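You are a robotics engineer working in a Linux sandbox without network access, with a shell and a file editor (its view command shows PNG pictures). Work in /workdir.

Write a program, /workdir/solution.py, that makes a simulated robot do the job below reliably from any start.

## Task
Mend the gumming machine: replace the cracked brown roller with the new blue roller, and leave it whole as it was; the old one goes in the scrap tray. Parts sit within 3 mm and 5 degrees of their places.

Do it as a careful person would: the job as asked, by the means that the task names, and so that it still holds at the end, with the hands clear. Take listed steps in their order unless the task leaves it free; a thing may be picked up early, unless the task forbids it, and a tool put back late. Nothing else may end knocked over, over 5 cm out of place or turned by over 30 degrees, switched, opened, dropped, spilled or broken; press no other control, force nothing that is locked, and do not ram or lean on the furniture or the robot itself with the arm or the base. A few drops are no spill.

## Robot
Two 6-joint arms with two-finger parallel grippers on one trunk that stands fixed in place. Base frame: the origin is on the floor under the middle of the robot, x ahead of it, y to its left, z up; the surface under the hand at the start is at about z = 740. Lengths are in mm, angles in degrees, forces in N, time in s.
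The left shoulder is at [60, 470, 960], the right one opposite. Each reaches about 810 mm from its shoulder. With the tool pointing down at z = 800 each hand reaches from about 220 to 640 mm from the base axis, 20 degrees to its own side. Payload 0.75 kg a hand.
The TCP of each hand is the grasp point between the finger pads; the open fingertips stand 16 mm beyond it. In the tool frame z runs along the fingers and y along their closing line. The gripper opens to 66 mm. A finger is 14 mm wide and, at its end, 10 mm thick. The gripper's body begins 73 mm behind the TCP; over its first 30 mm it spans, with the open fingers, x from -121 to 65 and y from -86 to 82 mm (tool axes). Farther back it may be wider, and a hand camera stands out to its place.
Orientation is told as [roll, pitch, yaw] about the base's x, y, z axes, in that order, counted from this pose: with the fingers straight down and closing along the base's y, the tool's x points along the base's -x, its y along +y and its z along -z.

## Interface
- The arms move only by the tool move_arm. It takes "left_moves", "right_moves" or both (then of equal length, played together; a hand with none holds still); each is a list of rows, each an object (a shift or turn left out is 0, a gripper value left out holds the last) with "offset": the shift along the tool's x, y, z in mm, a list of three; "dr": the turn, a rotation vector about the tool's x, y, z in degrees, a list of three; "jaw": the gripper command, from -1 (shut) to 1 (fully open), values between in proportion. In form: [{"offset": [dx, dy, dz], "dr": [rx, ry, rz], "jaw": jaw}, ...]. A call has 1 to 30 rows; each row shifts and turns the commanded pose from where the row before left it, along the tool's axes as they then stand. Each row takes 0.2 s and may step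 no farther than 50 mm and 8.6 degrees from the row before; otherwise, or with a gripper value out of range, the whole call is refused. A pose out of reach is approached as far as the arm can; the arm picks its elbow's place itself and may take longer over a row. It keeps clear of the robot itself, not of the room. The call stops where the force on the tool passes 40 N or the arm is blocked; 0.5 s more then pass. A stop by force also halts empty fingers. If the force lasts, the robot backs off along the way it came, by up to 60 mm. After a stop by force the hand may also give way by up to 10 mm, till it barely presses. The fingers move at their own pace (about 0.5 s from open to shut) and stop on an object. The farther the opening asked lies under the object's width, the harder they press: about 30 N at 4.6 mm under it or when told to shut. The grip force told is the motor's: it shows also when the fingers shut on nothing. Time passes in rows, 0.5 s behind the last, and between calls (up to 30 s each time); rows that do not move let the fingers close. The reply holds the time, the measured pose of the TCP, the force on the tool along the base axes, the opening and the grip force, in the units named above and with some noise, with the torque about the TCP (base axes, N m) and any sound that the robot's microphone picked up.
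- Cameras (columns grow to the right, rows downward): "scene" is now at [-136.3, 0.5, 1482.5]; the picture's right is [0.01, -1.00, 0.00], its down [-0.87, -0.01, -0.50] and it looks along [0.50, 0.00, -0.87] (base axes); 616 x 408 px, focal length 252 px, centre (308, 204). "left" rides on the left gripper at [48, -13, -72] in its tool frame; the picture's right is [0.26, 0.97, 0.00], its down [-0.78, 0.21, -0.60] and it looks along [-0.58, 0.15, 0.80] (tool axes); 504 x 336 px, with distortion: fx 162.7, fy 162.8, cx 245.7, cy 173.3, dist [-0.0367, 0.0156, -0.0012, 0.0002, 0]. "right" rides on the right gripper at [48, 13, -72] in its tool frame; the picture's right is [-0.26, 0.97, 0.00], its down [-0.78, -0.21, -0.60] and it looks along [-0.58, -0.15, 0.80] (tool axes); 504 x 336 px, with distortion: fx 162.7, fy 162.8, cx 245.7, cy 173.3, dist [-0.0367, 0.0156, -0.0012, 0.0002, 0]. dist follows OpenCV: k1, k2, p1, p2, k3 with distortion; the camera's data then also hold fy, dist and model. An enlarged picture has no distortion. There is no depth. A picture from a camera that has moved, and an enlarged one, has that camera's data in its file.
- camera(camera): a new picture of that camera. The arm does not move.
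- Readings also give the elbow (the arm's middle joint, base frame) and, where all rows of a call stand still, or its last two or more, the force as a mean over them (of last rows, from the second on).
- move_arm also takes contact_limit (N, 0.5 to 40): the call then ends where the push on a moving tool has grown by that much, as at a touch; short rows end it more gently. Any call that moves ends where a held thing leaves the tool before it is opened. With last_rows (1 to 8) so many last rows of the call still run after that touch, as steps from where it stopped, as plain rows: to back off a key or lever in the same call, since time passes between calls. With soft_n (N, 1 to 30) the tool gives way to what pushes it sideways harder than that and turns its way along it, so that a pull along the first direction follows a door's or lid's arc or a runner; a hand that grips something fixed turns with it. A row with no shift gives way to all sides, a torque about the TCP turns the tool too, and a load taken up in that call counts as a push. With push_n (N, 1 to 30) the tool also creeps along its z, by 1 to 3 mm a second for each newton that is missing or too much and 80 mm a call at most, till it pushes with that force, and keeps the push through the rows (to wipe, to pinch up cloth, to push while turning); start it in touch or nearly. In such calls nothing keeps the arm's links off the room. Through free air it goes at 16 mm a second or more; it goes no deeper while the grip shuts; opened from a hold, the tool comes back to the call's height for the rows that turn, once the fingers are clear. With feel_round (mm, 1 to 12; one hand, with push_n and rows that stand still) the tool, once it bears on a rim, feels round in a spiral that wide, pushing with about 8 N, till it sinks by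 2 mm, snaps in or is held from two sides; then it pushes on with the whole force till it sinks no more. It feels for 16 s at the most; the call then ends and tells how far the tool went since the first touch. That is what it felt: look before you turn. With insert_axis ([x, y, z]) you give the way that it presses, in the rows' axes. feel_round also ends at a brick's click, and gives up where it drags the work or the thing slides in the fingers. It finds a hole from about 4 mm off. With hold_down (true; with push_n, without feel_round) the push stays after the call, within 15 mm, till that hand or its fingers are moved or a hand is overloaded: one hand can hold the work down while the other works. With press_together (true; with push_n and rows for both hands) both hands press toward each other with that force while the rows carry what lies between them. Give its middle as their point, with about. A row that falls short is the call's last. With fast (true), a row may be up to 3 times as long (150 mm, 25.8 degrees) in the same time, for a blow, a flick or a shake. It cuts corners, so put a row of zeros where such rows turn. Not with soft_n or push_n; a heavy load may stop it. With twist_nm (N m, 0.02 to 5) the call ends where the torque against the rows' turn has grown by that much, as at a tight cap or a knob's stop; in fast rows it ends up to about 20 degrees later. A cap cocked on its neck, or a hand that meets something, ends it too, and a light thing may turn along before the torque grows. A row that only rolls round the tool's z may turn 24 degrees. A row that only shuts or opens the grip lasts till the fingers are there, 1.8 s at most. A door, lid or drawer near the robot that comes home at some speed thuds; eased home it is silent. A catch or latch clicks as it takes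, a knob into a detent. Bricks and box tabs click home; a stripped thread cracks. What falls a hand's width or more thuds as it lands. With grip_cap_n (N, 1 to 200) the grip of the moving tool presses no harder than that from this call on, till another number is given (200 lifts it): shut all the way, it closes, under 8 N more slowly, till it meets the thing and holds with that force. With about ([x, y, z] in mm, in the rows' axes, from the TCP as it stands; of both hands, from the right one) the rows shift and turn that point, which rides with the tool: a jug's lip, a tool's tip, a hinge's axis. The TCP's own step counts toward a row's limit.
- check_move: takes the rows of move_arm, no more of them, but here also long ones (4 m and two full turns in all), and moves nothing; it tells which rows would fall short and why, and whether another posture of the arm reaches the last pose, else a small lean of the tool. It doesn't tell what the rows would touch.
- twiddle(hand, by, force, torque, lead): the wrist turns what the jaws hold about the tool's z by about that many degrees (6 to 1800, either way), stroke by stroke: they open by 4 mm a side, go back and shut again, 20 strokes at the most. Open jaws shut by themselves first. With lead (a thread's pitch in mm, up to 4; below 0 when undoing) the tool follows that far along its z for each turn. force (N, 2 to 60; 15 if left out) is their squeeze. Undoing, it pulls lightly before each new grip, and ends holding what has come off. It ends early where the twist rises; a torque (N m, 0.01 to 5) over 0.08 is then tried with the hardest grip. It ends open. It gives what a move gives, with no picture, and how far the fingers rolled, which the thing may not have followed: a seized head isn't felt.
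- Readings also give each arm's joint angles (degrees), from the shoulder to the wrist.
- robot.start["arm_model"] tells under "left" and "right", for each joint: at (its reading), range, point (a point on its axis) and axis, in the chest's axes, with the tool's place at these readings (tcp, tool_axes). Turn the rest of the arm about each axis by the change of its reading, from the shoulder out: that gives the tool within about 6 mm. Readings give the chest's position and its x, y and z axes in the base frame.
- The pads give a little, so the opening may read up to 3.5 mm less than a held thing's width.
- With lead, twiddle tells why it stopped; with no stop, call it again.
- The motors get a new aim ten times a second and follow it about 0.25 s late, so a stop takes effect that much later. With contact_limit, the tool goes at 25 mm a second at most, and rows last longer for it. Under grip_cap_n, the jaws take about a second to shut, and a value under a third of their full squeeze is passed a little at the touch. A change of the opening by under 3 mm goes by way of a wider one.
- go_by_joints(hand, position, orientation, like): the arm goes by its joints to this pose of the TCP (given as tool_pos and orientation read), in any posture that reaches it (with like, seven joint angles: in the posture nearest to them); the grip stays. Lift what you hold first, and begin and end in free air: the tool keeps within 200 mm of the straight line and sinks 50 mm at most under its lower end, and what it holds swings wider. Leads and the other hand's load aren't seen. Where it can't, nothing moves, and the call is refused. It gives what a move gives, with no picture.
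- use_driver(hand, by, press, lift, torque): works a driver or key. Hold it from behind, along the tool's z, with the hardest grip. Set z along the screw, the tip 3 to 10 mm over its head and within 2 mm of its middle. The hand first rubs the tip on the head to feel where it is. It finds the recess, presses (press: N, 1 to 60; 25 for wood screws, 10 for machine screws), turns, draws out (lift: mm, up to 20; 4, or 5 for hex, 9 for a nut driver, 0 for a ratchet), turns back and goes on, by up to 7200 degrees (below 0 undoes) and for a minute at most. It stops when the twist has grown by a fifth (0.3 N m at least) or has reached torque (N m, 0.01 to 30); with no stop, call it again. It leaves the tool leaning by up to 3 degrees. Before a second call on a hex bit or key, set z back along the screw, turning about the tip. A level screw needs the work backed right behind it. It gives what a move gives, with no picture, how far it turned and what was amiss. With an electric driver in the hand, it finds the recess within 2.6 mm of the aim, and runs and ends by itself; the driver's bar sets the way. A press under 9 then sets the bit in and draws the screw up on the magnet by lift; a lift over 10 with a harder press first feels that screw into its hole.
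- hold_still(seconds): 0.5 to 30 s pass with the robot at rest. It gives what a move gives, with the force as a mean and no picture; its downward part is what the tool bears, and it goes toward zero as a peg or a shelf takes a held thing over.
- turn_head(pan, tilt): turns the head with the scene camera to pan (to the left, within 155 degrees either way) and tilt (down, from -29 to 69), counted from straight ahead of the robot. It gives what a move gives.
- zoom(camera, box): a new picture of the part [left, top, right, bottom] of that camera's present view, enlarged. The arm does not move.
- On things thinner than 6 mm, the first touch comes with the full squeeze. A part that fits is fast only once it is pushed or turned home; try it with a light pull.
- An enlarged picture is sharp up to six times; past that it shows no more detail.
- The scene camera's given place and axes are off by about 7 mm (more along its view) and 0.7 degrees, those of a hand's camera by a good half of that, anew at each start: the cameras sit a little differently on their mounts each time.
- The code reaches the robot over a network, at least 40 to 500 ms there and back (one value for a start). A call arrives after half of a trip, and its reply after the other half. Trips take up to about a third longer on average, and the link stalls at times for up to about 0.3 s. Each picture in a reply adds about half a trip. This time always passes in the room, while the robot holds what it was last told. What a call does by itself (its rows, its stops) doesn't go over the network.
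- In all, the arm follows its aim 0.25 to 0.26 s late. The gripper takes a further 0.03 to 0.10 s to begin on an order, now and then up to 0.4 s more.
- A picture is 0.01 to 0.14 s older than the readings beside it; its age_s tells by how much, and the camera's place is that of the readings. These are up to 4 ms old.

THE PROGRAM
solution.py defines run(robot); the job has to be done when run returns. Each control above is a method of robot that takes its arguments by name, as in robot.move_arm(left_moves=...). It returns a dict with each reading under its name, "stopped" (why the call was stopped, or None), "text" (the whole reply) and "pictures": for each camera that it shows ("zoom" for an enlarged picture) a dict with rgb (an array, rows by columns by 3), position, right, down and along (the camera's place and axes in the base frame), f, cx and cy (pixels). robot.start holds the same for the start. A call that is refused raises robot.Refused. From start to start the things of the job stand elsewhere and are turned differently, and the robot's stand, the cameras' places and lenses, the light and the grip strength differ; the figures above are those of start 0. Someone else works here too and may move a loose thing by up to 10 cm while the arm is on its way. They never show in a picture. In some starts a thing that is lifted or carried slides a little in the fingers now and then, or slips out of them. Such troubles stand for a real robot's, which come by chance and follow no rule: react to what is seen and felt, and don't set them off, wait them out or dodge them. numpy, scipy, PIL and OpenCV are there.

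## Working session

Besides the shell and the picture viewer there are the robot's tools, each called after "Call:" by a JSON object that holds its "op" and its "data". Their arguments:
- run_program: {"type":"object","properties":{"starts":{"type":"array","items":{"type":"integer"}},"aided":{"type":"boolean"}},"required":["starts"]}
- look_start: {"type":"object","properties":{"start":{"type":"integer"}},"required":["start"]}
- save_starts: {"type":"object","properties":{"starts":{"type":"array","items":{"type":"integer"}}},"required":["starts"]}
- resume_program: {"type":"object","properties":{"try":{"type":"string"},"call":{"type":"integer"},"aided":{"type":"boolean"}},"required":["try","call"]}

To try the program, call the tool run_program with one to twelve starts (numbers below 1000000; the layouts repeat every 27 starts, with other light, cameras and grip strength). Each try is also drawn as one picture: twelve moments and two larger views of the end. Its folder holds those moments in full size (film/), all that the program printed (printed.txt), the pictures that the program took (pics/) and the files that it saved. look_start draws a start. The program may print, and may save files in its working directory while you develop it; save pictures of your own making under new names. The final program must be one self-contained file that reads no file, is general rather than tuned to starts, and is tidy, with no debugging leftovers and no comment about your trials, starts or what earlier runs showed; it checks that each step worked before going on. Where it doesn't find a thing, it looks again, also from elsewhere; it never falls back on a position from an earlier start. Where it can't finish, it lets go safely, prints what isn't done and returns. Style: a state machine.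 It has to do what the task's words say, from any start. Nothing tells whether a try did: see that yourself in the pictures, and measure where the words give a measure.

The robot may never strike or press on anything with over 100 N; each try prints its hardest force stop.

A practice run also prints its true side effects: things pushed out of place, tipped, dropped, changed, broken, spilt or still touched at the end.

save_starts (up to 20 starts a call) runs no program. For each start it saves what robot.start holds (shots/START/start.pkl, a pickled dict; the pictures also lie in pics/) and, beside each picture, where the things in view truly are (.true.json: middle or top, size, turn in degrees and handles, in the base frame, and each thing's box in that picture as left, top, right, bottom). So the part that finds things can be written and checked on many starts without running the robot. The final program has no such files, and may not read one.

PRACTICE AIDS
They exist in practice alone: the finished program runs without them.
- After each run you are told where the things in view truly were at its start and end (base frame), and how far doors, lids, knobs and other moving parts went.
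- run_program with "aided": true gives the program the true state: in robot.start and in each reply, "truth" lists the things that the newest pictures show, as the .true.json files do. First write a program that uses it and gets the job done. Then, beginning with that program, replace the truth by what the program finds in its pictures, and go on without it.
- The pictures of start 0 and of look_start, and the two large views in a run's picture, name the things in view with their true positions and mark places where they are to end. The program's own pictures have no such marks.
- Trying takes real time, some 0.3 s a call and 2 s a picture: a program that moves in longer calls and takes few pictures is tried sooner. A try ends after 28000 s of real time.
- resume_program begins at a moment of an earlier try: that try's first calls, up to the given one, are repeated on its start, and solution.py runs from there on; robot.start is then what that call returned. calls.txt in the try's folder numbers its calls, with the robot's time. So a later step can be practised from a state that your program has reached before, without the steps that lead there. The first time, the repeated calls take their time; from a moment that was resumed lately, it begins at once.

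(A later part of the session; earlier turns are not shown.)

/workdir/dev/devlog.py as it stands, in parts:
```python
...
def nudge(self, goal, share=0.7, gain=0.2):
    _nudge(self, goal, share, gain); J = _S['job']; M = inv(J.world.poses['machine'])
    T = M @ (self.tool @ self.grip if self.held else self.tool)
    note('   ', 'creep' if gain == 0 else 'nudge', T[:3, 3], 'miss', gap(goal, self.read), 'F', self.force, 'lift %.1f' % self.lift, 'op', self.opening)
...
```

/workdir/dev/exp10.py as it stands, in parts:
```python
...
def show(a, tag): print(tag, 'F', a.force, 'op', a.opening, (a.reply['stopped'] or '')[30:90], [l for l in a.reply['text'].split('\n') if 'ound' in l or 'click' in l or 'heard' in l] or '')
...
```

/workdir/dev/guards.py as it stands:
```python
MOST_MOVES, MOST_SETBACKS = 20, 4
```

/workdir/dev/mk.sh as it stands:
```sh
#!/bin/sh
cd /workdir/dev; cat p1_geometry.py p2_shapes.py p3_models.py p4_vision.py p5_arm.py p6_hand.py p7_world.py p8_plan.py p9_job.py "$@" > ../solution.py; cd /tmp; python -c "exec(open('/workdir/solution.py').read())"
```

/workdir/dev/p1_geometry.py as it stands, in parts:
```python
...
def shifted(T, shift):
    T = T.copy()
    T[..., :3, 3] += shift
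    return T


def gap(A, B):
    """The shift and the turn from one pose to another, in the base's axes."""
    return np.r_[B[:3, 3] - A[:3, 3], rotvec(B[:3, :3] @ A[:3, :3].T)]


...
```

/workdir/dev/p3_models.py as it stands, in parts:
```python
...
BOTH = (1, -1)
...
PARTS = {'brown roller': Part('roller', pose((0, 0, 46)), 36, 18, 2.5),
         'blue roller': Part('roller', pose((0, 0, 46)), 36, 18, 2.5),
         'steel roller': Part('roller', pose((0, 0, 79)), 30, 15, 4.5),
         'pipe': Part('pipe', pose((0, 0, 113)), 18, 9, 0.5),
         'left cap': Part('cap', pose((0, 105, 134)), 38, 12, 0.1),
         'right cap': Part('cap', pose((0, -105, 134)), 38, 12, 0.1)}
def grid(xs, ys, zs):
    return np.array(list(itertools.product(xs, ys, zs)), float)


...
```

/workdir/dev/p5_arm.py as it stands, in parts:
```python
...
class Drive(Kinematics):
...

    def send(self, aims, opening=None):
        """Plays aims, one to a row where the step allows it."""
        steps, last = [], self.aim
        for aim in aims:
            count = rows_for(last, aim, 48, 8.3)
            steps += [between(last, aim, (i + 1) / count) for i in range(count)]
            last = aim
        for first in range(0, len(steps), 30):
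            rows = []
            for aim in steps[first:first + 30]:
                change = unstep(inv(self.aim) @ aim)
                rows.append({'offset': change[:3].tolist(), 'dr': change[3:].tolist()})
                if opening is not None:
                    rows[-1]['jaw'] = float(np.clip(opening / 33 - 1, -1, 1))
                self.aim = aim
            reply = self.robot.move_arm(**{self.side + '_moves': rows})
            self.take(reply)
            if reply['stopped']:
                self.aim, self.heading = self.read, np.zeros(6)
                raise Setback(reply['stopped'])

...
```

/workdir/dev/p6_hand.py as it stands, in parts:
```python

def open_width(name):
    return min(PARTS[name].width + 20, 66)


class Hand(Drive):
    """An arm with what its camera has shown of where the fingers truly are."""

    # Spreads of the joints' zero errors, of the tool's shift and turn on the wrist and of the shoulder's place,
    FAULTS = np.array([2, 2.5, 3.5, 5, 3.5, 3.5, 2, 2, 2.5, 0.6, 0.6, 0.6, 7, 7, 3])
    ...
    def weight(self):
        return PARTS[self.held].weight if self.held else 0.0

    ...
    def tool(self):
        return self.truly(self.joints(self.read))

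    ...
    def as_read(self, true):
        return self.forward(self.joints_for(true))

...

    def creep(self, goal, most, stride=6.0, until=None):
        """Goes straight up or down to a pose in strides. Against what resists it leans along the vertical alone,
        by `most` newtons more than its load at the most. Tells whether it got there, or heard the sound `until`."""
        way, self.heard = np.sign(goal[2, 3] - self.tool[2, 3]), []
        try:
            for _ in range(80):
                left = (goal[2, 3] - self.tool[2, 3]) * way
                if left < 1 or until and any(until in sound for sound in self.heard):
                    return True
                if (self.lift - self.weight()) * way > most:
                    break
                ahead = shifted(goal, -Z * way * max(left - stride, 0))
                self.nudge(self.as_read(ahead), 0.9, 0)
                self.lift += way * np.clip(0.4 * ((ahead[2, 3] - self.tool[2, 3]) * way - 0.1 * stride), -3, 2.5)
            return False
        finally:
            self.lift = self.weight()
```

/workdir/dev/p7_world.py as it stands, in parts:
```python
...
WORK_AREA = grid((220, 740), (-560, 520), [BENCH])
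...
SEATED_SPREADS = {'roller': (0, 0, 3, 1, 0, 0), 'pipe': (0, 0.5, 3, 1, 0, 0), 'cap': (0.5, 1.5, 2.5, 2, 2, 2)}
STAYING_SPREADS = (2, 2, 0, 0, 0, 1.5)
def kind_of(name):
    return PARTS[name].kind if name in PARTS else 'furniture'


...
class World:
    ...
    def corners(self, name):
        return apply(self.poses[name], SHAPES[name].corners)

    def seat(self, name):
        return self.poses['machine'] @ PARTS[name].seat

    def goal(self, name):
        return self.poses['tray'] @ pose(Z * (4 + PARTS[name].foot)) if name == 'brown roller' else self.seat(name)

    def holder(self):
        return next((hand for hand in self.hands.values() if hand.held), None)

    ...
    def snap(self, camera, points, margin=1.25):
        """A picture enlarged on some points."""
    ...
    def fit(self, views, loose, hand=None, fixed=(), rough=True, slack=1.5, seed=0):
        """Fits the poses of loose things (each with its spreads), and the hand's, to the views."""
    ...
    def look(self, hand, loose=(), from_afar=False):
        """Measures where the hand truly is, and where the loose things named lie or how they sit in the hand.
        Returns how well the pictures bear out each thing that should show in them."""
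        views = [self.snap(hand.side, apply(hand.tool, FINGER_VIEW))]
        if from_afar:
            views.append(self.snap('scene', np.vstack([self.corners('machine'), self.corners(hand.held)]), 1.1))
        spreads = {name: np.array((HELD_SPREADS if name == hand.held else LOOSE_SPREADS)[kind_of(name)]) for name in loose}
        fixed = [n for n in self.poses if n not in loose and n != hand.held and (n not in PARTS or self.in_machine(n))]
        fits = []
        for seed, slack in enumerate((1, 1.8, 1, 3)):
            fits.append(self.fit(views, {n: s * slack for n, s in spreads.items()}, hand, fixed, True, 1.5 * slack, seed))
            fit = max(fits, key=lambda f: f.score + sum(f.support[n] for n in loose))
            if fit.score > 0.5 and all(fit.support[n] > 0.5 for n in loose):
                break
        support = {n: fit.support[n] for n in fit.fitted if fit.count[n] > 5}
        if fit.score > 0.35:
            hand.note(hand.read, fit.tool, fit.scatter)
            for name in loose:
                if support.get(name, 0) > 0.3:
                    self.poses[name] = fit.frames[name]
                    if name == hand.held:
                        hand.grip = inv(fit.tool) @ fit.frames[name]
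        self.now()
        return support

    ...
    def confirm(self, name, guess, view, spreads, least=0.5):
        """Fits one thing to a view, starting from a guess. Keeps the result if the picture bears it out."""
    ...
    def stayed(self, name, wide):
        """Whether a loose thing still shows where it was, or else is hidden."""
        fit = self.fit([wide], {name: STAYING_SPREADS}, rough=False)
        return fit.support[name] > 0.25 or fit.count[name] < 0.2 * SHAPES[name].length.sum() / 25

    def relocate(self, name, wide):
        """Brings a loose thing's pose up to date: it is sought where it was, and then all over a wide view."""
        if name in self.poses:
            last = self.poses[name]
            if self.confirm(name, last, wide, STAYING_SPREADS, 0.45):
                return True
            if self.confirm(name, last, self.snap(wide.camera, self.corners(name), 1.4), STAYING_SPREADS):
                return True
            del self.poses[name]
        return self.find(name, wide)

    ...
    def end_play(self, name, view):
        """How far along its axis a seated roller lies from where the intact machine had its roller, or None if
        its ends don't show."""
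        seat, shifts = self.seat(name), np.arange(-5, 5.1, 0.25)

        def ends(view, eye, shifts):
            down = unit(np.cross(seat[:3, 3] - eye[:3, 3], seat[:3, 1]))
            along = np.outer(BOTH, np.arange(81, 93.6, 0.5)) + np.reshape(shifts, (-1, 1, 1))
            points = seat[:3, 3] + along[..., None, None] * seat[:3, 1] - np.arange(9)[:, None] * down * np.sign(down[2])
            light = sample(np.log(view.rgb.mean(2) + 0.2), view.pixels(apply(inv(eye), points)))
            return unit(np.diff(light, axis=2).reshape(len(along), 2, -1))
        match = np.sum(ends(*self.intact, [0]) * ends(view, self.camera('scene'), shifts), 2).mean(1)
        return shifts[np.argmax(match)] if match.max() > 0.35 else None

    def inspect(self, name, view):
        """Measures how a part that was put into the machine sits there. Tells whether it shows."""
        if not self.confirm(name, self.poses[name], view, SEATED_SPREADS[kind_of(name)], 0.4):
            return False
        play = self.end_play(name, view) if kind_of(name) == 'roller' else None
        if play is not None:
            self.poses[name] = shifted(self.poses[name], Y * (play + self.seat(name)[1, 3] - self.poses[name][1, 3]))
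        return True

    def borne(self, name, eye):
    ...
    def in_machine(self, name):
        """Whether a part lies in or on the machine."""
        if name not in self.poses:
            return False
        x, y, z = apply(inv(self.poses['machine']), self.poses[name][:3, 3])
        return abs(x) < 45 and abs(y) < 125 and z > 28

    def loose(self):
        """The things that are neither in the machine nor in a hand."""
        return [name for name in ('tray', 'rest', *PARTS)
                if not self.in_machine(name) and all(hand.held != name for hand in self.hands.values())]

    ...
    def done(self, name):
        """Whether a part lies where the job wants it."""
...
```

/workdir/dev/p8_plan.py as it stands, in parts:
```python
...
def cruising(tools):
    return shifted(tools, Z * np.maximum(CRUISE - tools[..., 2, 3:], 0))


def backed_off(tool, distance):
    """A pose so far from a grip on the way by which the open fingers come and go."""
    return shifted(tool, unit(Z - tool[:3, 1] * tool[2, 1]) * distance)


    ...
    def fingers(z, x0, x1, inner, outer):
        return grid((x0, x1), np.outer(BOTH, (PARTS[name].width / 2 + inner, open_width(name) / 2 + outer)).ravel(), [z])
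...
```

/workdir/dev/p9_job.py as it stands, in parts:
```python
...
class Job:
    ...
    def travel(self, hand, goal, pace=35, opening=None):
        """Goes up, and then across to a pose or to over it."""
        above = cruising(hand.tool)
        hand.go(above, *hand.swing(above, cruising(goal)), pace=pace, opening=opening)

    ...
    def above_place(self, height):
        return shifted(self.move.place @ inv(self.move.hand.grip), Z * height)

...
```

```bash
cd /workdir/dev; cat p8_plan.py p9_job.py
```

```text
# ---------------------------------------------------------------- choosing hands, grips and places

CRUISE = BENCH + 190        # the tool's height when it goes across
MARGINS = (2, 4, 8, 12, 16)

# The hand takes the part, turned by `taken`, with the tool at `grip` on it, and brings it to `place`.
Move = namedtuple('Move', 'cost name hand grip taken place')


def cruising(tools):
    return shifted(tools, Z * np.maximum(CRUISE - tools[..., 2, 3:], 0))


def backed_off(tool, distance):
    """A pose so far from a grip on the way by which the open fingers come and go."""
    return shifted(tool, unit(Z - tool[:3, 1] * tool[2, 1]) * distance)


def grip_on(lean, slide, dip):
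    """The tool's pose on a part: closing along the part's x, leaning along its y, the fingertips so far past its middle."""
    R = turn(X * lean) @ turn(Z * 90) @ POINTING_DOWN
    return pose((0, slide - (R @ (3, 0, 8))[1], -dip - min((R @ (x, 0, 15.7))[2] for x in (-2, 8))), R)


def grips_for(name):
    """The grips on a part, their costs, and the turns that leave the part the same."""
    part, leans = PARTS[name], (-16, -8, 0, 8, 16, 23, 30, 37, 44)
    flips = [pose(R=turn(Z * flip)) for flip in (0, 180)]
    rolls = [pose(R=turn(Y * roll)) @ flip for roll in (0, -12, 12, -24, 24) for flip in flips]
    if part.kind == 'cap':
        grips = [(pose(Z * 4, turn(X * quarter)) @ flip @ grip_on(lean, 0, 4), 0.0)
                 for quarter in (0, 90, 180, 270) for lean in (-34, -25, *leans) for flip in flips]
    else:
        grips = [(grip_on(lean, slide, dip), (slide / 30) ** 2 * (part.weight + 0.5) + 0.25 * (16 - dip) * (part.kind == 'roller'))
                 for lean in leans for slide in (0, -12, 12, -25, 25, -40, 40) for dip in ((6.5,) if part.kind == 'pipe' else (16, 11))]
    if part.kind == 'pipe':
        grips = [(roll @ grip, cost) for grip, cost in grips for roll in rolls]
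    return *map(np.array, zip(*grips)), np.array(rolls if part.kind == 'roller' else [np.eye(4)])


def gripper_points(hand, name):
    """Points on the fingertips, on the rest of the fingers and on the gripper's body, as it opens and shuts on a part."""
    def fingers(z, x0, x1, inner, outer):
        return grid((x0, x1), np.outer(BOTH, (PARTS[name].width / 2 + inner, open_width(name) / 2 + outer)).ravel(), [z])
    tips = np.vstack([fingers(15.7, -2, 8, 0, 5), fingers(2, -7, 11, 0, 10)])
    shanks = np.vstack([fingers(-14, -13, 14, 3, 15), fingers(-34, -17, 18, 6, 26), fingers(-54, -22, 22, 9, 39)])
    body = np.vstack([grid((-28, -9, 9, 28), np.linspace(-86, 86, 11), [-73]), grid((-28, 28), (-86, 0, 86), [-102]),
                      grid(np.linspace(-121, -45, 6), (-24, -8, 8, 24), [-80]), grid([-121], (-24, 24), [-135]),
                      grid((42, 66), hand.sign * 13 + np.array([-11, 11]), (-68, -90)), grid((-35, 35), (-35, 35), (-150, -220))])
    return tips, shanks, body


class Planner:
    """Finds ways to move one part among the other things, which are mapped as heights over the bench.
    It leaves room for the moves booked for other parts, and can reckon without one of the things."""

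    def __init__(self, world, name, booked, without=None):
        self.world, self.name, self.hands = world, name, list(world.hands.values())
        self.others, self.earlier = [move for other, move in booked.items() if move and other != name], booked.get(name)
        things = [(other, T) for other, T in world.poses.items() if other not in (name, without) and not world.covers(other, name)]
        self.heights = np.maximum(world.clutter, height_map(things + [(move.name, move.place) for move in self.others]))
        self.widened = np.stack([cv2.dilate(self.heights, disc(margin)) for margin in MARGINS], -1)
        self.grips, grip_costs, self.turns = grips_for(name)
        holder = world.holder()
        if holder and holder.held == name:
            self.grips, grip_costs = np.vstack([self.grips, [inv(holder.grip)]]), np.r_[grip_costs, np.inf]
            self.taking = np.full((2, len(self.turns), len(self.grips)), np.inf)
            self.taking[self.hands.index(holder), 0, -1] = 0
        else:
            self.taking = np.array([self.costs(hand, world.poses[name][None])[0] for hand in self.hands]) + grip_costs
        self.finishing = np.array([self.costs(hand, world.goal(name)[None])[0].min(0) for hand in self.hands]) + grip_costs

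    def crowding(self, hand, tools):
        """For each pose: how near the gripper comes to other things (inf if too near). Fingertips may graze the bench."""
        cost = np.zeros(len(tools))
        for points, raised, least, ample in zip(gripper_points(hand, self.name), (4, 0, 0), (3.5, 3.5, 6), (10, 12, 16)):
            alive = np.isfinite(cost)
            placed = points @ tools[alive, :3, :3].transpose(0, 2, 1) + tools[alive, None, :3, 3] + Z * raised
            room = np.minimum(placed[..., 2:] - BENCH - self.widened[cell_of(placed)], MARGINS).max(2).min(1)
            cost[alive] += np.where(room < least, np.inf, 5 * ramp(room, ample, least) ** 2)
        return cost

    def costs(self, hand, poses, wanted=True):
        """The cost of each pose of the part, turn of it and wanted grip on it."""
        tools = poses[:, None, None] @ self.turns[:, None] @ self.grips
        tried = wanted & (tools[..., 2, 2] < -0.62) & (np.linalg.norm(hand.wrist(tools), axis=-1) < 620)
        costs, tools = np.full(tried.shape, np.inf), tools[tried]
        lean, roll = np.degrees(np.arcsin(np.clip(tools[:, 2, :2].T, -1, 1)))
        cost = 0.02 * np.abs(lean + 8) + 0.07 * np.abs(roll) + np.maximum(hand.strain(tools), 0.5 * hand.strain(cruising(tools)))
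        cost[np.isfinite(cost)] += self.crowding(hand, tools[np.isfinite(cost)])
        costs[tried] = cost
        return costs

    def cheapest(self, places, onward):
        """The best move to one of the places, each given with its cost and the cheapest first, or None.
        With onward, the place must allow for a second move to the part's goal."""
        first, second = self.taking.min(1), self.finishing
        best, least = Move(np.inf, *[None] * 5), first.min() + (0.5 * second.min() if onward else 0)
        for at in range(0, len(places), 16):
            costs, poses = map(np.array, zip(*places[at:at + 16]))
            if costs[0] + least + 0.8 >= best.cost:
                break
            there = np.array([self.costs(hand, poses, np.isfinite(first[h]) | np.isfinite(second[h])) for h, hand in enumerate(self.hands)])
            if onward:
                costs = costs + 0.5 * (there + second[:, None, None]).min((0, 2, 3))
            total = there + first[:, None, None] + costs[:, None, None]
            h, place, turned, grip = np.unravel_index(np.argmin(total), total.shape)
            if total.min() < best.cost:
                best = Move(total.min(), self.name, self.hands[h], self.grips[grip], self.turns[np.argmin(self.taking[h, :, grip])],
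                            poses[place] @ self.turns[turned])
        return best if best.hand else None

    def headroom(self):
        """For each cell: how high a thing may stand there without being in the way of the booked moves."""
        headroom = np.full(self.heights.shape, 1000, np.float32)
        for move in self.others:
            for T in (self.world.poses[move.name] @ move.taken, move.place):
                points = apply(T @ move.grip, np.vstack(gripper_points(move.hand, move.name)))
                np.minimum.at(headroom, cell_of(points), points[:, 2] - BENCH - 10)
        return cv2.erode(headroom, disc(8))

    def spots(self):
        """Places to lay the part down for a while, each with its cost, the cheapest first."""
        part, world, headroom = PARTS[self.name], self.world, self.headroom()
        half = SHAPES[self.name].corners.max(0)
        outline = grid((-half[0], half[0]), np.linspace(-half[1], half[1], 3 + int(half[1] // 10)), [0])
        space = CELL * np.minimum(ndimage.distance_transform_edt((self.heights == 0) & (headroom > 2 * part.foot)),
                                  ndimage.distance_transform_edt(world.bench) * 0.6)
        middles = apply(world.poses['machine'], grid(np.arange(-210, 40, 10), np.arange(-360, 361, 15), [part.foot]))
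        for costs in (self.taking, self.finishing):
            reaches = [np.linalg.norm(middles - hand.shoulder, axis=1) for hand, cost in zip(self.hands, costs) if np.isfinite(cost).any()]
            middles = middles[np.min(reaches + [np.full(len(middles), np.inf)], 0) < 740]
        spots = []
        for yaw in np.arange(-90, 90, 30 if part.kind == 'cap' else 10):
            margins = space[cell_of(middles[:, None] + outline @ turn(Z * yaw).T)].min(1)
            costs = 5 * ramp(margins, 28, 6) ** 2 + 0.01 * abs(yaw) + 0.004 * np.abs(middles[:, 1] - world.poses['machine'][1, 3])
            spots += [(cost + 6 * (part.kind == 'roller'), *middle, yaw) for cost, middle in zip(costs[margins > 6], middles[margins > 6])]
        spots.sort()
        kept = set((np.linspace(0, 1, 240) ** 2 * len(spots)).astype(int))
        booked = (*self.earlier.place[:2, 3], yaw_of(self.earlier.place)) if self.earlier else (0, 0, 0)
        spots = [(cost, flat(x, y, z, yaw)) for i, (cost, x, y, z, yaw) in enumerate(spots)
                 if i in kept or np.hypot(x - booked[0], y - booked[1]) < 20 and abs(wrap(yaw - booked[2], 180)) < 1]
        if part.kind == 'cap':
            spots += [(cost + 10, T @ pose(R=turn(X * side * 90))) for cost, T in spots[::4] for side in BOTH]
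        if part.kind == 'roller' and 'rest' in world.poses:
            for x in NOTCHES:
                T = world.poses['rest'] @ pose((x, 0, 3 + 1.5 * part.foot))
                under = cell_of(apply(T, outline))
                if self.widened[under][:, 2].max() < 23 and headroom[under].min() > 3 + 2.5 * part.foot:
                    spots.append((0.0, T))
        return sorted(spots, key=lambda spot: spot[0])

    def straight(self):
        return self.cheapest([(0.0, self.world.goal(self.name))], False)

    def aside(self):
        return self.cheapest(self.spots(), True)


def attempt(world, name, to_goal, booked, without=None):
    planner = Planner(world, name, booked, without)
    return to_goal and planner.straight() or planner.aside()


def share_out(world, name, booked):
    """Books a move for each part that has one to come; the part named is to be laid aside. If the bookings so far
    leave one without room, the rods get first choice in every order, and the best outcome is kept."""
    task = world.next_part()
    aside = [part for part in PARTS if part == name or world.covers(part, task)]
    parts = [part for part in PARTS if part in aside or not world.done(part)]

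    def book(order, booked):
        booked = {part: move for part, move in booked.items() if part in parts}
        for part in order:
            booked[part] = attempt(world, part, part not in aside, booked)
        return booked

    def total(booked):
        return sum(move.cost ** 1.5 if move else 500 for move in booked.values())

    options = [book(parts, booked)] if booked else []
    if not options or not all(options[0].values()):
        first = book([part for part in parts if part == 'brown roller'], {})
        rods = [part for part in parts if part not in first and kind_of(part) != 'cap']
        options.append(book(parts, min((book(order, first) for order in itertools.permutations(rods)), key=total)))
    return min(options, key=total)


def plan(world, name, to_goal, booked):
    """The next move to get a part to its goal, or else out of the way, or None. The moves to come are kept in `booked`.
    A neighbour that leaves no room is moved first."""
    move = to_goal and Planner(world, name, {}).straight()
    if not move:
        shared = share_out(world, name, booked)
        booked.clear()
        booked.update(shared)
        move = booked[name] or attempt(world, name, False, {})
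    for other in PARTS:
        if not move and not world.holder() and other != name and not world.in_machine(other) and not world.done(other):
            wanted = attempt(world, name, to_goal, {}, other)
            move = wanted and attempt(world, other, False, {name: wanted})
    if move:
        booked.pop(move.name, None)
    return move


# ---------------------------------------------------------------- the job

MOST_MOVES, MOST_SETBACKS = 50, 20


class Job:
    """A state machine: each state is a method that does one step, checks it and returns the next state."""

    def __init__(self, robot):
        self.robot = robot
        self.hands = {side: Hand(robot, side) for side in ('left', 'right')}
        self.world = World(robot, self.hands)
        self.move, self.booked, self.regrip = None, {}, False
        self.put_in, self.doubted = set(), set()
        self.moves = self.setbacks = self.tries = 0

    def run(self):
        state = self.prepare
        while state:
            try:
                state = state()
            except (Setback, self.robot.Refused) as trouble:
                print(f'{state.__name__}: {trouble}')
                self.setbacks += 1
                state = None if state == self.give_up else self.recover if self.setbacks < MOST_SETBACKS else self.give_up

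    # ------------------------------------------------------------ helpers

    def travel(self, hand, goal, pace=35, opening=None):
        """Goes up, and then across to a pose or to over it."""
        above = cruising(hand.tool)
        hand.go(above, *hand.swing(above, cruising(goal)), pace=pace, opening=opening)

    def withdraw(self, hand):
        """Takes a hand out of the scene camera's way. A loaded one stays over the bench."""
        home = pose((240, -hand.sign * 470, 1060), POINTING_DOWN)
        if hand.held:
            yaws = np.arange(-180, 180, 15)
            spot = apply(self.world.poses['machine'], (-120, -hand.sign * 280, CRUISE - BENCH))
            homes = np.array([pose(spot, turn(Z * yaw) @ hand.tool[:3, :3]) for yaw in yaws])
            home = homes[np.argmin(hand.strain(homes) + 0.005 * np.abs(yaws))]
        if np.linalg.norm(hand.tool[:3, 3] - home[:3, 3]) > 40:
            self.travel(hand, home, 28 if hand.held else 45)

    def check_hold(self, hand, name):
        if not hand.fits(name):
            raise Setback(f"the {name} isn't between the fingers")

    def above_place(self, height):
        return shifted(self.move.place @ inv(self.move.hand.grip), Z * height)

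    def seating(self):
        return bool(np.linalg.norm(self.move.place[:3, 3] - self.world.seat(self.move.name)[:3, 3]) < 1)

    def entry_height(self):
        """How far over its seat a part hangs just clear of the posts."""
        part = PARTS[self.move.name]
        return POST_TOP + 3 + {'roller': 8, 'pipe': 9, 'cap': 12}[part.kind] - part.seat[2, 3]

    def look_at_load(self, *others):
        self.check_hold(self.move.hand, self.move.name)
        return self.world.look(self.move.hand, (self.move.name, *others), self.seating())

    def disturbed(self):
        """Whether one of the loose things seems to have been moved. Each may raise that doubt once in a move."""
        wide = self.world.snap('scene', WORK_AREA, 1)
        moved = {name for name in self.world.loose() if name in self.world.poses and name not in self.doubted
                 and name != self.move.name and not self.world.stayed(name, wide)}
        self.doubted |= moved
        return bool(moved)

    def missing(self):
        return [name for name in ('tray', *PARTS) if name not in self.world.poses]

    # ------------------------------------------------------------ states that find things

    def prepare(self):
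        for hand in self.hands.values():
            self.withdraw(hand)
        for pan, tilt in ((0, 50), (-12, 44), (12, 56)):
            self.world.turn_head(pan, tilt)
            if 'machine' in self.world.poses or self.world.find_machine():
                return self.calibrate
        print("The gumming machine isn't to be seen.")
        return self.give_up

    def calibrate(self):
        """Each hand's camera looks at its own fingers, for its place on the hand, and at the machine, for the arm's errors."""
        world = self.world
        for hand in self.hands.values():
            for aside, height in ((190, 250), (150, 230), (230, 220)):
                if not hand.calibrated:
                    goal = world.poses['machine'] @ pose((-40, -hand.sign * aside, height), turn(Z * 90 * hand.sign) @ POINTING_DOWN)
                    self.travel(hand, hand.within_reach(goal, 570), opening=66)
                    hand.calibrated = world.find_mount(hand) and world.look(hand).get('machine', 0) > 0.45
            self.withdraw(hand)
            if not hand.calibrated:
                raise Setback(f"the {hand.side} camera doesn't make out its fingers and the machine")
        return self.survey

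    def survey(self):
        """With the hands out of the way: are the things where they were left? If not, where?"""
        world = self.world
        for hand in self.hands.values():
            self.withdraw(hand)
        seated = [name for name in PARTS if name in self.put_in and world.in_machine(name)]
        if seated and not world.holder():
            close = world.snap('scene', world.corners('machine'))
            for name in seated:
                if not world.inspect(name, close) and name == self.move.name:
                    del world.poses[name]
        wide = world.snap('scene', WORK_AREA, 1)
        for name in world.loose():
            if not (world.holder() and name in world.poses and world.stayed(name, wide)):
                world.relocate(name, wide)
        if not world.holder():
            world.map_bench(wide)
        return self.search if self.missing() else self.choose

    def search(self):
        """Looks for what is missing from other places, with the hands' cameras."""
        world = self.world
        for ahead, aside in ((-60, 130), (-60, 300), (60, 200), (-170, 200)):
            for hand in self.hands.values():
                goal = world.poses['machine'] @ pose((ahead, -hand.sign * aside, 240), turn(Z * 60 * hand.sign) @ POINTING_DOWN)
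                if self.missing() and not hand.held:
                    self.travel(hand, hand.within_reach(goal, 570))
                    wide = world.snap(hand.side, CELLS[::30, ::30].reshape(-1, 3))
                    for name in self.missing():
                        world.find(name, wide)
                    self.withdraw(hand)
        if self.missing():
            raise Setback('not found: ' + ', '.join(self.missing()))
        return self.choose

    # ------------------------------------------------------------ states that move a part

    def choose(self):
        """The next part that isn't where it belongs goes there, once those that lie over it are laid aside."""
        world = self.world
        task, holder = world.next_part(), world.holder()
        if task is None:
            print('The machine is whole again with the blue roller in it, and the brown one is in the scrap tray.')
            return None
        self.moves += 1
        if self.moves > MOST_MOVES:
            return self.give_up
        over = [other for other in PARTS if world.covers(other, task)]
        name = holder.held if holder else max(over, key=lambda other: round(world.poses[other][2, 3] / 10), default=task)
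        self.move = plan(world, name, name == task and not over and not self.regrip, self.booked)
        if self.move is None:
            raise Setback(f'no way is free to go on with the {name}')
        return self.carry if holder else self.reach

    def reach(self):
        """Brings the open hand over the part, looking on the way."""
        name, hand, world = self.move.name, self.move.hand, self.world
        hold, planned = self.move.taken @ self.move.grip, world.poses[name]
        for other in self.hands.values():
            if other is not hand:
                self.withdraw(other)
        self.travel(hand, backed_off(planned @ hold, 70), opening=66)
        seated = np.linalg.norm(planned[:3, 3] - world.seat(name)[:3, 3]) < 4
        for distance in (70, 30, 28):
            hand.go_exactly(backed_off(world.poses[name] @ hold, distance), 3, 2)
            before = inv(hand.tool) @ world.poses[name]
            if world.look(hand, () if seated else (name,)).get(name, 0) < 0.3:
                raise Setback(f"the {name} isn't where it was")
            if np.linalg.norm(gap(planned, world.poses[name]) * LEVER) > 8:
                return self.choose
            if distance < 50 and np.linalg.norm(unstep(inv(before) @ inv(hand.tool) @ world.poses[name]) * LEVER) < 2.5:
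                break
        return self.survey if not seated and self.disturbed() else self.grasp

    def grasp(self):
        name, hand = self.move.name, self.move.hand
        tool = self.world.poses[name] @ self.move.taken @ self.move.grip
        hand.send([hand.aim], open_width(name))
        hand.go(backed_off(tool, 5), pace=10)
        hand.settle(hand.as_read(backed_off(tool, 5)), 1.5, 3)
        hand.creep(tool, 3, 5)
        hand.send([hand.aim] * 2, 0)
        self.check_hold(hand, name)
        found, planned = inv(hand.tool) @ self.world.poses[name], inv(self.move.grip)
        hand.load(name, pose(found[:3, 3] * (1, 0, 1) + planned[:3, 3] * Y, planned[:3, :3]))
        return self.lift

    def lift(self):
        name, hand, world = self.move.name, self.move.hand, self.world
        world.now()
        height = 12
        if world.in_machine(name):
            height = max(world.seat(name)[2, 3] + self.entry_height() - world.poses[name][2, 3], 0) + 3
        if not hand.creep(shifted(hand.tool, Z * height), 18):
            raise Setback(f"the {name} doesn't come free")
        hand.go(cruising(shifted(hand.tool, Z * 10)), pace=20)
        self.check_hold(hand, name)
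        return self.carry

    def carry(self):
        """Brings the part over its place, and looks how it sits in the hand and whether the place is as it was."""
        name, hand, world = self.move.name, self.move.hand, self.world
        above, grip = self.above_place(self.entry_height() + 25 if self.seating() else 55), hand.grip
        self.travel(hand, above, 28)
        hand.go(above, pace=28)
        under = {other: world.poses[other] for other in ('tray', 'rest') if world.lies_on(self.move.place, other)}
        support = self.look_at_load(*under)
        for other, before in under.items():
            if support.get(other, 0) < 0.3 and other not in self.doubted:
                self.doubted.add(other)
                return self.survey
            self.move = self.move._replace(place=world.poses[other] @ inv(before) @ self.move.place)
        if np.linalg.norm(gap(grip, hand.grip) * LEVER) > 12 or not self.seating() and self.disturbed():
            return self.survey
        self.tries = 0
        return self.align if self.seating() else self.lay

    def lay(self):
        """Sets the part down by feel."""
        hand = self.move.hand
        hand.go(self.above_place(10), pace=12)
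        hand.settle(hand.as_read(self.above_place(10)), 2, 3)
        if hand.creep(self.above_place(-15), PARTS[self.move.name].weight + 1.5, 3):
            raise Setback(f'nothing bears the {self.move.name}')
        return self.release

    def align(self):
        """Hangs the part just over the slots."""
        name, hand = self.move.name, self.move.hand
        ends = np.outer(BOTH, Y) * (10 if kind_of(name) == 'cap' else 105)
        allowed = {'roller': (2.2, 1.2, 3), 'pipe': (1.1, 1, 2.5), 'cap': (1, 1.4, 2.5)}[kind_of(name)]
        for _ in range(5):
            hand.go_exactly(self.above_place(self.entry_height()), 0.9, 6)
            self.look_at_load()
            misses = apply(inv(shifted(self.move.place, Z * self.entry_height())) @ self.world.poses[name], ends) - ends
            if np.all(np.abs(misses) < allowed):
                break
        return self.insert

    def insert(self):
        """Lowers a rod till it bears, or presses a cap till it clicks. What catches on the way is lifted for another try."""
        name, hand = self.move.name, self.move.hand
        part, entry = PARTS[name], self.entry_height()
        entered = hand.creep(self.above_place(entry - 8), part.weight + 2.5, 3)
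        if entered and part.kind == 'cap':
            entered = hand.creep(self.above_place(-12), 22, 3, 'snap')
        elif entered and hand.creep(self.above_place(7), part.weight + 6):
            hand.settle(hand.as_read(self.above_place(7)), 0.9, 4)
            entered = not hand.creep(self.above_place(-8), part.weight + 3, 3)
        else:
            entered = False
        self.check_hold(hand, name)
        if entered:
            return self.release
        hand.creep(self.above_place(entry + 3), 15)
        self.tries += 1
        if self.tries > 4:
            self.regrip = True
            raise Setback(f"the {name} doesn't go in")
        self.look_at_load()
        return self.align

    def release(self):
        name, hand, world = self.move.name, self.move.hand, self.world
        world.now()
        free = (0, 1, 0, 0, 0, 0) if self.seating() else (1, 1, 0, 0, 0, 1)
        left = bridged(self.move.place, gap(self.move.place, world.poses[name]) * free)
        hand.let_go()
        world.poses[name] = rod_pose(left[:3, 3], left[:3, 1]) if kind_of(name) == 'roller' else left
        self.put_in = self.put_in | {name} if self.seating() else self.put_in - {name}
        self.doubted, self.regrip = set(), False
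        hand.go(backed_off(hand.tool, 35), pace=10)
        return self.survey

    # ------------------------------------------------------------ states after a setback

    def recover(self):
        """Gets the hands free and up, and forgets the place of a part that has left the fingers."""
        for hand in self.hands.values():
            hand.relax()
            if hand.held and not hand.fits(hand.held):
                del self.world.poses[hand.held]
                hand.load(None, None)
            if hand.held and not hand.creep(cruising(hand.tool), 18):
                self.world.now()
                hand.let_go()
            if not hand.held and self.move and hand is self.move.hand:
                hand.relax(open_width(self.move.name))
                hand.go(backed_off(hand.tool, 35), pace=10)
        return self.survey if all(hand.calibrated for hand in self.hands.values()) else self.prepare

    def give_up(self):
        """Sets down what is held, and takes the hands away."""
        print('Not done: ' + ', '.join(f'the {name}' for name in PARTS if not self.world.done(name)))
        hand = self.world.holder()
        if hand:
            self.move = plan(self.world, hand.held, False, {})
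            if self.move:
                self.travel(hand, self.above_place(55), 28)
                hand.go(self.above_place(30), pace=20)
            hand.creep(shifted(hand.tool, Z * (BENCH - hand.tool[2, 3])), PARTS[hand.held].weight + 2, 4)
            hand.let_go()
            hand.go(backed_off(hand.tool, 35), pace=10)
        for hand in self.hands.values():
            self.withdraw(hand)
        return None


def run(robot):
    Job(robot).run()
```

```bash
cd /workdir/dev; cat lg.sh; ls /workdir; ls /workdir/runs 2>/dev/null | tail -3; ./lg.sh 017 2 | head -150
```

```text
#!/bin/sh
# lg.sh run start : the state lines of a log
grep -E "^[0-9]+ ([A-Z]| move)" /workdir/runs/$(printf %03d $1)_start$2/log.txt | sed -E "s/\('([a-z ]+)', '([a-z]+)'\)//; s/ +/ /g" | awk '/CHOOSE|SETBACK|STOP/{printf "\n"} /GRASP|LIFT|CARRY|RELEASE|HEARD|CHOOSE/{next} {printf "%s| ", $0}' | cut -c1-330
dev
pics
runs
shots
solution.py
start0
016_start2
017_start12
017_start2grep: /workdir/runs/015_start2/log.txt: No such file or directory
```

```bash
cd /workdir/dev; ./lg.sh 17 2; echo; grep -n "come free" -B28 ../runs/017_start2/log.txt | cut -c1-200 | head -70
```

```text
0 PREPARE | 6 CALIBRATE | 14 SURVEY | 
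18 move left cap left cost 1.9 take [ 0. 103.1 150.7 -89.8 -0. -8. ] put [-120. 148.1 28.7 -90. -0. -8. ] 6.8s| 18 REACH | 43 LAY | 55 SURVEY | 
57 move right cap right cost 2.1 take [ 0. -103.1 150.7 90.2 -0. 8. ] put [ 0. -343.1 28.7 90. 0. 8. ] 7.3s| 57 REACH | 77 LAY | 89 SURVEY | 95 SEARCH | 
104 move pipe right cost 3.0 take [ 0. 0.7 123.8 90.2 -0. 16. ] put [-120. 0.7 19.8 90. 0.1 16. ] 6.7s| 104 REACH | 128 LAY | 141 SURVEY | 
143 move steel roller left cost 13.7 take [ -2.6 -0.7 84.8 -89.8 23. -16. ] put [ 7.4 286.3 31.8 -106.3 -4.5 -15.3] 4.6s| 143 REACH | 
170 SETBACK the steel roller doesn't come free| 170 RECOVER | 184 SURVEY | 
186 move steel roller left cost 2.5 take [-119.2 277.2 195.5 -59.7 28.9 -1.8] put [ 7.8 287.7 30.4 -106.3 -4.5 -15.3] 5.0s| 190 LAY | 205 SURVEY | 
207 move brown roller right cost 2.4 take [ 0. 1.9 51.7 90.2 -0. 8. ] put [ -24.2 -239.5 27.7 -1.1 8. -0.2] 0.1s| 207 REACH | 243 LAY | 256 SURVEY | 
259 move blue roller left cost 5.3 take [ -72.2 284.7 33.6 -106.1 -7.9 -28.2] put [ -0.3 -23.6 47.6 -89.8 10.4 -30. ] 0.2s| 259 REACH | 281 ALIGN | 304 INSERT | 341 SURVEY | 
345 move steel roller left cost 8.0 take [ 1.4 265.4 31.9 -106.3 -9.9 -35.2] put [ 0. -22.6 85.4 -89.8 -0. -37. ] 0.1s| 345 REACH | 367 ALIGN | 376 INSERT | 408 SURVEY | 
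412 move pipe right cost 1.9 take [-117.9 2.6 19.8 90.1 0. 16. ] put [ 0. 0.7 123.8 90.2 -0. 16. ] 0.1s| 412 REACH | 436 ALIGN | 444 INSERT | 462 SURVEY | 
466 move pipe right cost 3.0 take [ 0. 1.1 124.1 90.2 -0. 16. ] put [-120. 0.7 19.8 90. 0.1 16. ] 2.2s| 466 REACH | 489 SURVEY | 
491 move pipe right cost 6.1 take [-121.7 -277.3 191.1 90. 0.7 16.2] put [-120.1 0.3 17. 89.9 0. 16.3] 2.9s| 495 LAY | 504 SURVEY | 
508 move pipe right cost 2.4 take [-117.7 -21.9 19.2 90.3 -0. 8. ] put [ 0. -23.1 123.2 90.2 -0. 8. ] 0.1s| 508 REACH | 530 ALIGN | 547 INSERT | 563 SURVEY | 
567 move pipe right cost 3.0 take [ 0. 1. 123.6 90.2 -0. 15.9] put [-120. 0.7 19.8 90. 0.1 16. ] 2.2s| 567 REACH | 590 SURVEY | 
592 move pipe right cost 4.9 take [-121.5 -277.4 192.5 89.5 1.1 17.3] put [-120.2 -0.1 17.9 89.9 0.1 16.3] 2.8s| 596 LAY | 606 SURVEY | 
610 move pipe right cost 1.9 take [-118.2 2.7 19.8 90.6 -0.1 16. ] put [ 0. 0.7 123.8 90.2 -0. 16. ] 0.1s| 610 REACH | 631 ALIGN | 641 INSERT | 660 SURVEY | 
664 move pipe right cost 3.0 take [ 0. 1.4 123.8 90.2 -0. 16. ] put [-120. 0.7 19.8 90. 0.1 16. ] 2.1s| 664 REACH | 686 LAY | 696 SURVEY | 

700 SETBACK no way is free to go on with the steel roller| 700 RECOVER | 702 SURVEY | 

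705 SETBACK no way is free to go on with the steel roller| 705 RECOVER | 707 SURVEY | 

710 SETBACK no way is free to go on with the steel roller| 710 GIVE_UP | 

179-143   pose blue roller [-66.2 307.7  32.3] -16.0 err[-2.2 -1.3  2.3 -0.2]
180-143   pose right cap [   2.4 -338.6   12. ] -0.9 err[-0.6 -1.6 -0.  -0.1]
181-143 CHOOSE 
182-143  move steel roller left cost 13.7 take [ -2.6  -0.7  84.8 -89.8  23.  -16. ] put [   7.4  286.3   31.8 -106.3   -4.5  -15.3] 4.6s
183-143 REACH ('steel roller', 'left')
184-146     nudge [-33.1  -1.2 145.4] miss [-2.1 -0.6 -3.2  1.1 -0.   0.3] F [-5.2  9.4 -1.1] lift 0.0 op 65.7
185-147     nudge [-31.1  -2.4 146. ] miss [-0.1 -1.7 -2.7  0.2  0.2 -0.2] F [  5.2 -10.1  -0.7] lift 0.0 op 65.7
186-148   fit [59] machine sc 0.65 mac0.57/122 bro0.76/21 ste0.76/49 tra0.75/42 x [0.1 0.1 0.4 0.5 0.3 0.1]  0.7s
187-150   fit [60] machine sc 0.65 mac0.60/99 bro0.70/23 ste0.74/47 tra0.69/45 x [-0.1  0.3 -0.   0.   0.3  0.1]  0.7s
188-150 GRASP ('steel roller', 'left')
189-153     nudge [-3.9 -0.8 91. ] miss [ 0.7 -0.2  1.7 -0.1 -0.3  0. ] F [-1.3  3.4  1. ] lift 0.0 op 50.1
190-154     nudge [-4.2 -0.3 89.8] miss [ 0.4  0.3  0.5 -0.  -0.2  0. ] F [-1.2  1.6  1.8] lift 0.0 op 50.1
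191-155     creep [-3.3  0.8 81.6] miss [-0.7  1.4 -3.2  0.5 -0.3  0.1] F [-3.6  7.3  1.6] lift 0.0 op 50.1
192-156 LIFT ('steel roller', 'left')
193-157     creep [ 0.5 -0.2 80.9] miss [-0.2 -0.1 -4.4  0.2  0.2 -0.1] F [ 1.4 -2.  -5.9] lift 4.5 op 29.1
194-158     creep [ 0.6 -0.8 85. ] miss [-0.1 -0.7 -1.8  0.3  0.2  0. ] F [ 3.3 -5.  -7.1] lift 6.0 op 29.1
195-159     creep [ 1.1 -1.  87.8] miss [ 0.3 -1.  -3.2  0.6  0.1  0. ] F [-2.8  3.  -7.9] lift 6.5 op 29.1
196-160     creep [ 0.7 -1.1 93.1] miss [ 0.  -1.  -0.7  0.9  0.4  0. ] F [-3.8  3.1 -9.3] lift 7.5 op 29.1
197-161     creep [ 0.7 -1.1 93. ] miss [-0.  -1.  -6.1  0.9  0.2 -0. ] F [  8.5 -14.7  -8.2] lift 7.6 op 29.1
198-162     creep [ 0.7 -1.1 98.6] miss [ 0.1 -1.  -0.4  1.4  0.3  0.1] F [ -3.9   4.3 -10.3] lift 9.8 op 29.1
199-163     creep [ 0.8 -1.1 98. ] miss [-0.  -1.1 -6.6  1.1 -0.4  0.1] F [ 10.5 -19.6  -8.3] lift 9.7 op 29.1
200-164     creep [  0.6  -1.1 102.6] miss [-0.1 -1.1 -1.4  1.5 -0.4  0.3] F [ -1.7   2.6 -13.1] lift 12.1 op 29.1
201-165     creep [  0.8  -1.3 102.6] miss [ 0.  -1.3 -5.9  1.1  0.1  0.2] F [ 11.1 -18.9  -9.8] lift 12.4 op 29.1
202-166     creep [  0.7  -1.2 102. ] miss [-0.1 -1.3 -6.6  1.  -0.3  0.3] F [  8.5 -15.5 -11.9] lift 14.6 op 29.1
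203-167     creep [  2.2  -1.5 109.5] miss [ 1.4 -1.5  1.5  1.7 -0.7 -0.3] F [ -0.6  -0.7 -14.3] lift 17.0 op 29.1
204-168     creep [  2.1  -1.6 108.6] miss [ 1.3 -1.7 -6.8  1.6 -0.9 -0. ] F [ 13.4 -22.3 -10.4] lift 16.2 op 29.1
205-169     creep [  2.4  -1.3 108. ] miss [ 1.6 -1.3 -6.5  1.2 -0.2  0. ] F [  6.3 -12.3 -16. ] lift 18.7 op 29.1
206-170     creep [  2.4  -1.4 108.3] miss [ 1.6 -1.4 -5.7  1.3 -0.4 -0. ] F [  7.6 -14.1 -17.3] lift 21.1 op 29.1
207:170 SETBACK the steel roller doesn't come free
```

```bash
cd /workdir/dev; grep -h HEARD ../runs/017_start12/log.txt ../runs/017_start2/log.txt; python - <<'E'
import re
def sub(f, a, b, n=1):
    s = open(f).read(); assert s.count(a) >= 1, (f, a); open(f, 'w').write(s.replace(a, b) if n == 0 else s.replace(a, b, n))
s = open('p6_hand.py').read()
i = s.index('    def creep(')
s = s[:i] + '''    def creep(self, goal, most, stride=6.0, play=0.0, until=None):
        """Goes straight up or down to a pose in strides, yielding sideways by so much play. Against what resists it leans
        along the vertical alone, by `most` newtons at the most. Tells whether it got there, or heard the sound `until`."""
        way, push = np.sign(goal[2, 3] - self.tool[2, 3]), 0.0
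        try:
            for _ in range(80):
                off = gap(goal, self.tool)[:3]
                left = -off[2] * way
                if left < 1 or until and self.has_heard(until):
                    return True
                if push > most:
                    break
                ahead = shifted(goal, (*np.clip(off[:2], -play, play), -way * max(left - stride, 0)))
                self.lift = self.weight() + way * push
                self.nudge(self.as_read(ahead), 0.9, 0)
                short = (ahead[2, 3] - self.tool[2, 3]) * way
                push = push * (0.6 if short < 0.4 * stride else 1) + np.clip(0.4 * (short - 0.1 * stride), -3, 2.5)
            return False
        finally:
            self.lift = self.weight()
'''
open('p6_hand.py', 'w').write(s)
sub('p5_arm.py', '''    def send(self, aims''', '''    def has_heard(self, sound):
        return any(sound in heard for heard in self.heard)

    def send(self, aims''')
sub('p6_hand.py', '''def open_width(name):
    return min(PARTS[name].width + 20, 66)
''', '''def open_width(name):
    return PARTS[name].width + 20


def looking_width(name):
    """How far the fingers stand apart while the camera looks between them at a part."""
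    return max(open_width(name), 50)
''')
sub('p8_plan.py', '''    def fingers(z, x0, x1, inner, outer):
        return grid((x0, x1), np.outer(BOTH, (PARTS[name].width / 2 + inner, open_width(name) / 2 + outer)).ravel(), [z])
    tips = np.vstack([fingers(15.7, -2, 8, 0, 5), fingers(2, -7, 11, 0, 10)])
    shanks = np.vstack([fingers(-14, -13, 14, 3, 15), fingers(-34, -17, 18, 6, 26), fingers(-54, -22, 22, 9, 39)])
''', '''    def fingers(z, x0, x1, inner, outer, count):
        opening = open_width(name) if z > 0 else looking_width(name)
        return grid((x0, x1), np.outer(BOTH, np.linspace(PARTS[name].width / 2 + inner, opening / 2 + outer, count)).ravel(), [z])
    tips = np.vstack([fingers(15.7, -2, 8, 0, 5, 2), fingers(2, -7, 11, 0, 10, 3)])
    shanks = np.vstack([fingers(-14, -13, 14, 3, 15, 3), fingers(-34, -17, 18, 6, 26, 4), fingers(-54, -22, 22, 9, 39, 5)])
''')
sub('p7_world.py', "if n not in loose and n != hand.held and (n not in PARTS or self.in_machine(n))]", "if n not in loose and n != hand.held and (n in ('machine', 'rest') or self.in_machine(n))]")
sub('p7_world.py', '''            if self.confirm(name, last, self.snap(wide.camera, self.corners(name), 1.4), STAYING_SPREADS):
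                return True
''', '''            close = self.snap(wide.camera, self.corners(name), 1.4)
            if self.confirm(name, last, close, STAYING_SPREADS) or self.confirm(name, last, close, np.multiply(STAYING_SPREADS, 3)):
                return True
''')
sub('p7_world.py', '''        """Measures how a part that was put into the machine sits there. Tells whether it shows."""
        if not self.confirm(name, self.poses[name], view, SEATED_SPREADS[kind_of(name)], 0.4):
            return False
        play = self.end_play(name, view) if kind_of(name) == 'roller' else None
        if play is not None:
            self.poses[name] = shifted(self.poses[name], Y * (play + self.seat(name)[1, 3] - self.poses[name][1, 3]))
        return True
''', '''        """Measures whether a part that was just put into the machine is down in its seat. Tells whether it shows at all."""
        down = self.fit([view], {name: (0.3, 0.5, 0.5, 0, 0, 0)}, rough=False)
        free = self.fit([view], {name: SEATED_SPREADS[kind_of(name)]})
        if free.frames[name][2, 3] > self.poses[name][2, 3] + 1 and free.support[name] > max(down.support[name] + 0.1, 0.4):
            self.poses[name] = free.frames[name]
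            return True
        return down.support[name] > 0.3
''')
sub('p7_world.py', '''        """How far along its axis a seated roller lies from where the intact machine had its roller, or None if
        its ends don't show."""''', '''        """Measures, if its ends show, how far along its axis a seated roller lies from where the intact machine had its own."""''')
sub('p7_world.py', '''        return shifts[np.argmax(match)] if match.max() > 0.35 else None
''', '''        if match.max() > 0.35:
            self.poses[name] = shifted(self.poses[name], Y * (seat[1, 3] + shifts[np.argmax(match)] - self.poses[name][1, 3]))
''')
sub('p9_job.py', '''            for name in seated:
                if not world.inspect(name, close) and name == self.move.name:
                    del world.poses[name]
        wide = world.snap('scene', WORK_AREA, 1)
        for name in world.loose():
            if not (world.holder() and name in world.poses and world.stayed(name, wide)):
                world.relocate(name, wide)
''', '''            for name in seated:
                if name == self.unchecked and not world.inspect(name, close):
                    del world.poses[name]
                elif kind_of(name) == 'roller':
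                    world.end_play(name, close)
        wide = world.snap('scene', WORK_AREA, 1)
        for name in world.loose():
            scrapped = name == 'brown roller' and name != self.unchecked and world.done(name)
            if not scrapped and not (world.holder() and name in world.poses and world.stayed(name, wide)):
                world.relocate(name, wide)
        self.unchecked = None
''')
sub('p9_job.py', "self.put_in, self.doubted = set(), set()", "self.put_in, self.doubted, self.unchecked = set(), set(), None")
sub('p9_job.py', "self.doubted, self.regrip = set(), False", "self.doubted, self.regrip, self.unchecked = set(), False, name")
sub('p9_job.py', '''        wide = self.world.snap('scene', WORK_AREA, 1)
        moved = {name for name in self.world.loose() if name in self.world.poses and name not in self.doubted
                 and name != self.move.name and not self.world.stayed(name, wide)}
''', '''        world = self.world
        wide = world.snap('scene', WORK_AREA, 1)
        moved = {name for name in world.loose() if name in world.poses and name not in (*self.doubted, self.move.name)
                 and not (name == 'brown roller' and world.done(name)) and not world.stayed(name, wide)}
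''')
sub('p9_job.py', '''        self.travel(hand, backed_off(planned @ hold, 70), opening=66)
''', '''        self.travel(hand, backed_off(planned @ hold, 70), opening=looking_width(name))
        if hand.tool[2, 3] > (planned @ hold)[2, 3] + 100:
            world.look(hand)
''')
sub('p9_job.py', "if not hand.creep(shifted(hand.tool, Z * height), 18):", "if not hand.creep(shifted(hand.tool, Z * height), 18, play=1.5):")
sub('p9_job.py', "if hand.held and not hand.creep(cruising(hand.tool), 18):", "if hand.held and not hand.creep(cruising(hand.tool), 18, play=3):")
sub('p9_job.py', '''        entered = hand.creep(self.above_place(entry - 8), part.weight + 2.5, 3)
        if entered and part.kind == 'cap':
            entered = hand.creep(self.above_place(-12), 22, 3, 'snap')
        elif entered and hand.creep(self.above_place(7), part.weight + 6):
''', '''        hand.heard.clear()
        entered = hand.creep(self.above_place(entry - 8), part.weight + 2.5, 3)
        if entered and part.kind == 'cap':
            hand.creep(self.above_place(-12), 22, 3, 0.5, 'snap')
            entered = hand.has_heard('snap')
        elif entered and hand.creep(self.above_place(7), part.weight + 6, play=0.7):
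''')
sub('p9_job.py', '''        if entered:
            return self.release
        hand.creep(self.above_place(entry + 3), 15)
''', '''        if entered or not hand.creep(self.above_place(entry + 3), 18, play=1.5):
            return self.release
''')
E
./mk.sh devlog.py guards.py && echo ok; grep -n "stayed\|relocate" p7_world.py p9_job.py
```

```text
34 HEARD pop
69 HEARD pop
517 HEARD snap
568 HEARD snap
37 HEARD pop
70 HEARD pop
ok
p7_world.py:255:    def stayed(self, name, wide):
p7_world.py:260:    def relocate(self, name, wide):
p9_job.py:71:                 and not (name == 'brown roller' and world.done(name)) and not world.stayed(name, wide)}
p9_job.py:120:            if not scrapped and not (world.holder() and name in world.poses and world.stayed(name, wide)):
p9_job.py:121:                world.relocate(name, wide)
```

```bash
cd /workdir/dev; python - <<'E'
def sub(f, a, b, n=1):
    s = open(f).read(); assert s.count(a) >= 1, (f, a); open(f, 'w').write(s.replace(a, b, n))
sub('p9_job.py', "self.above_place(entry - 8), part.weight + 2.5, 3)", "self.above_place(entry - (6.5 if part.kind == 'cap' else 8)), part.weight + 2.5, 3)")
E
./mk.sh devlog.py guards.py && echo ok
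```

```text
ok
```

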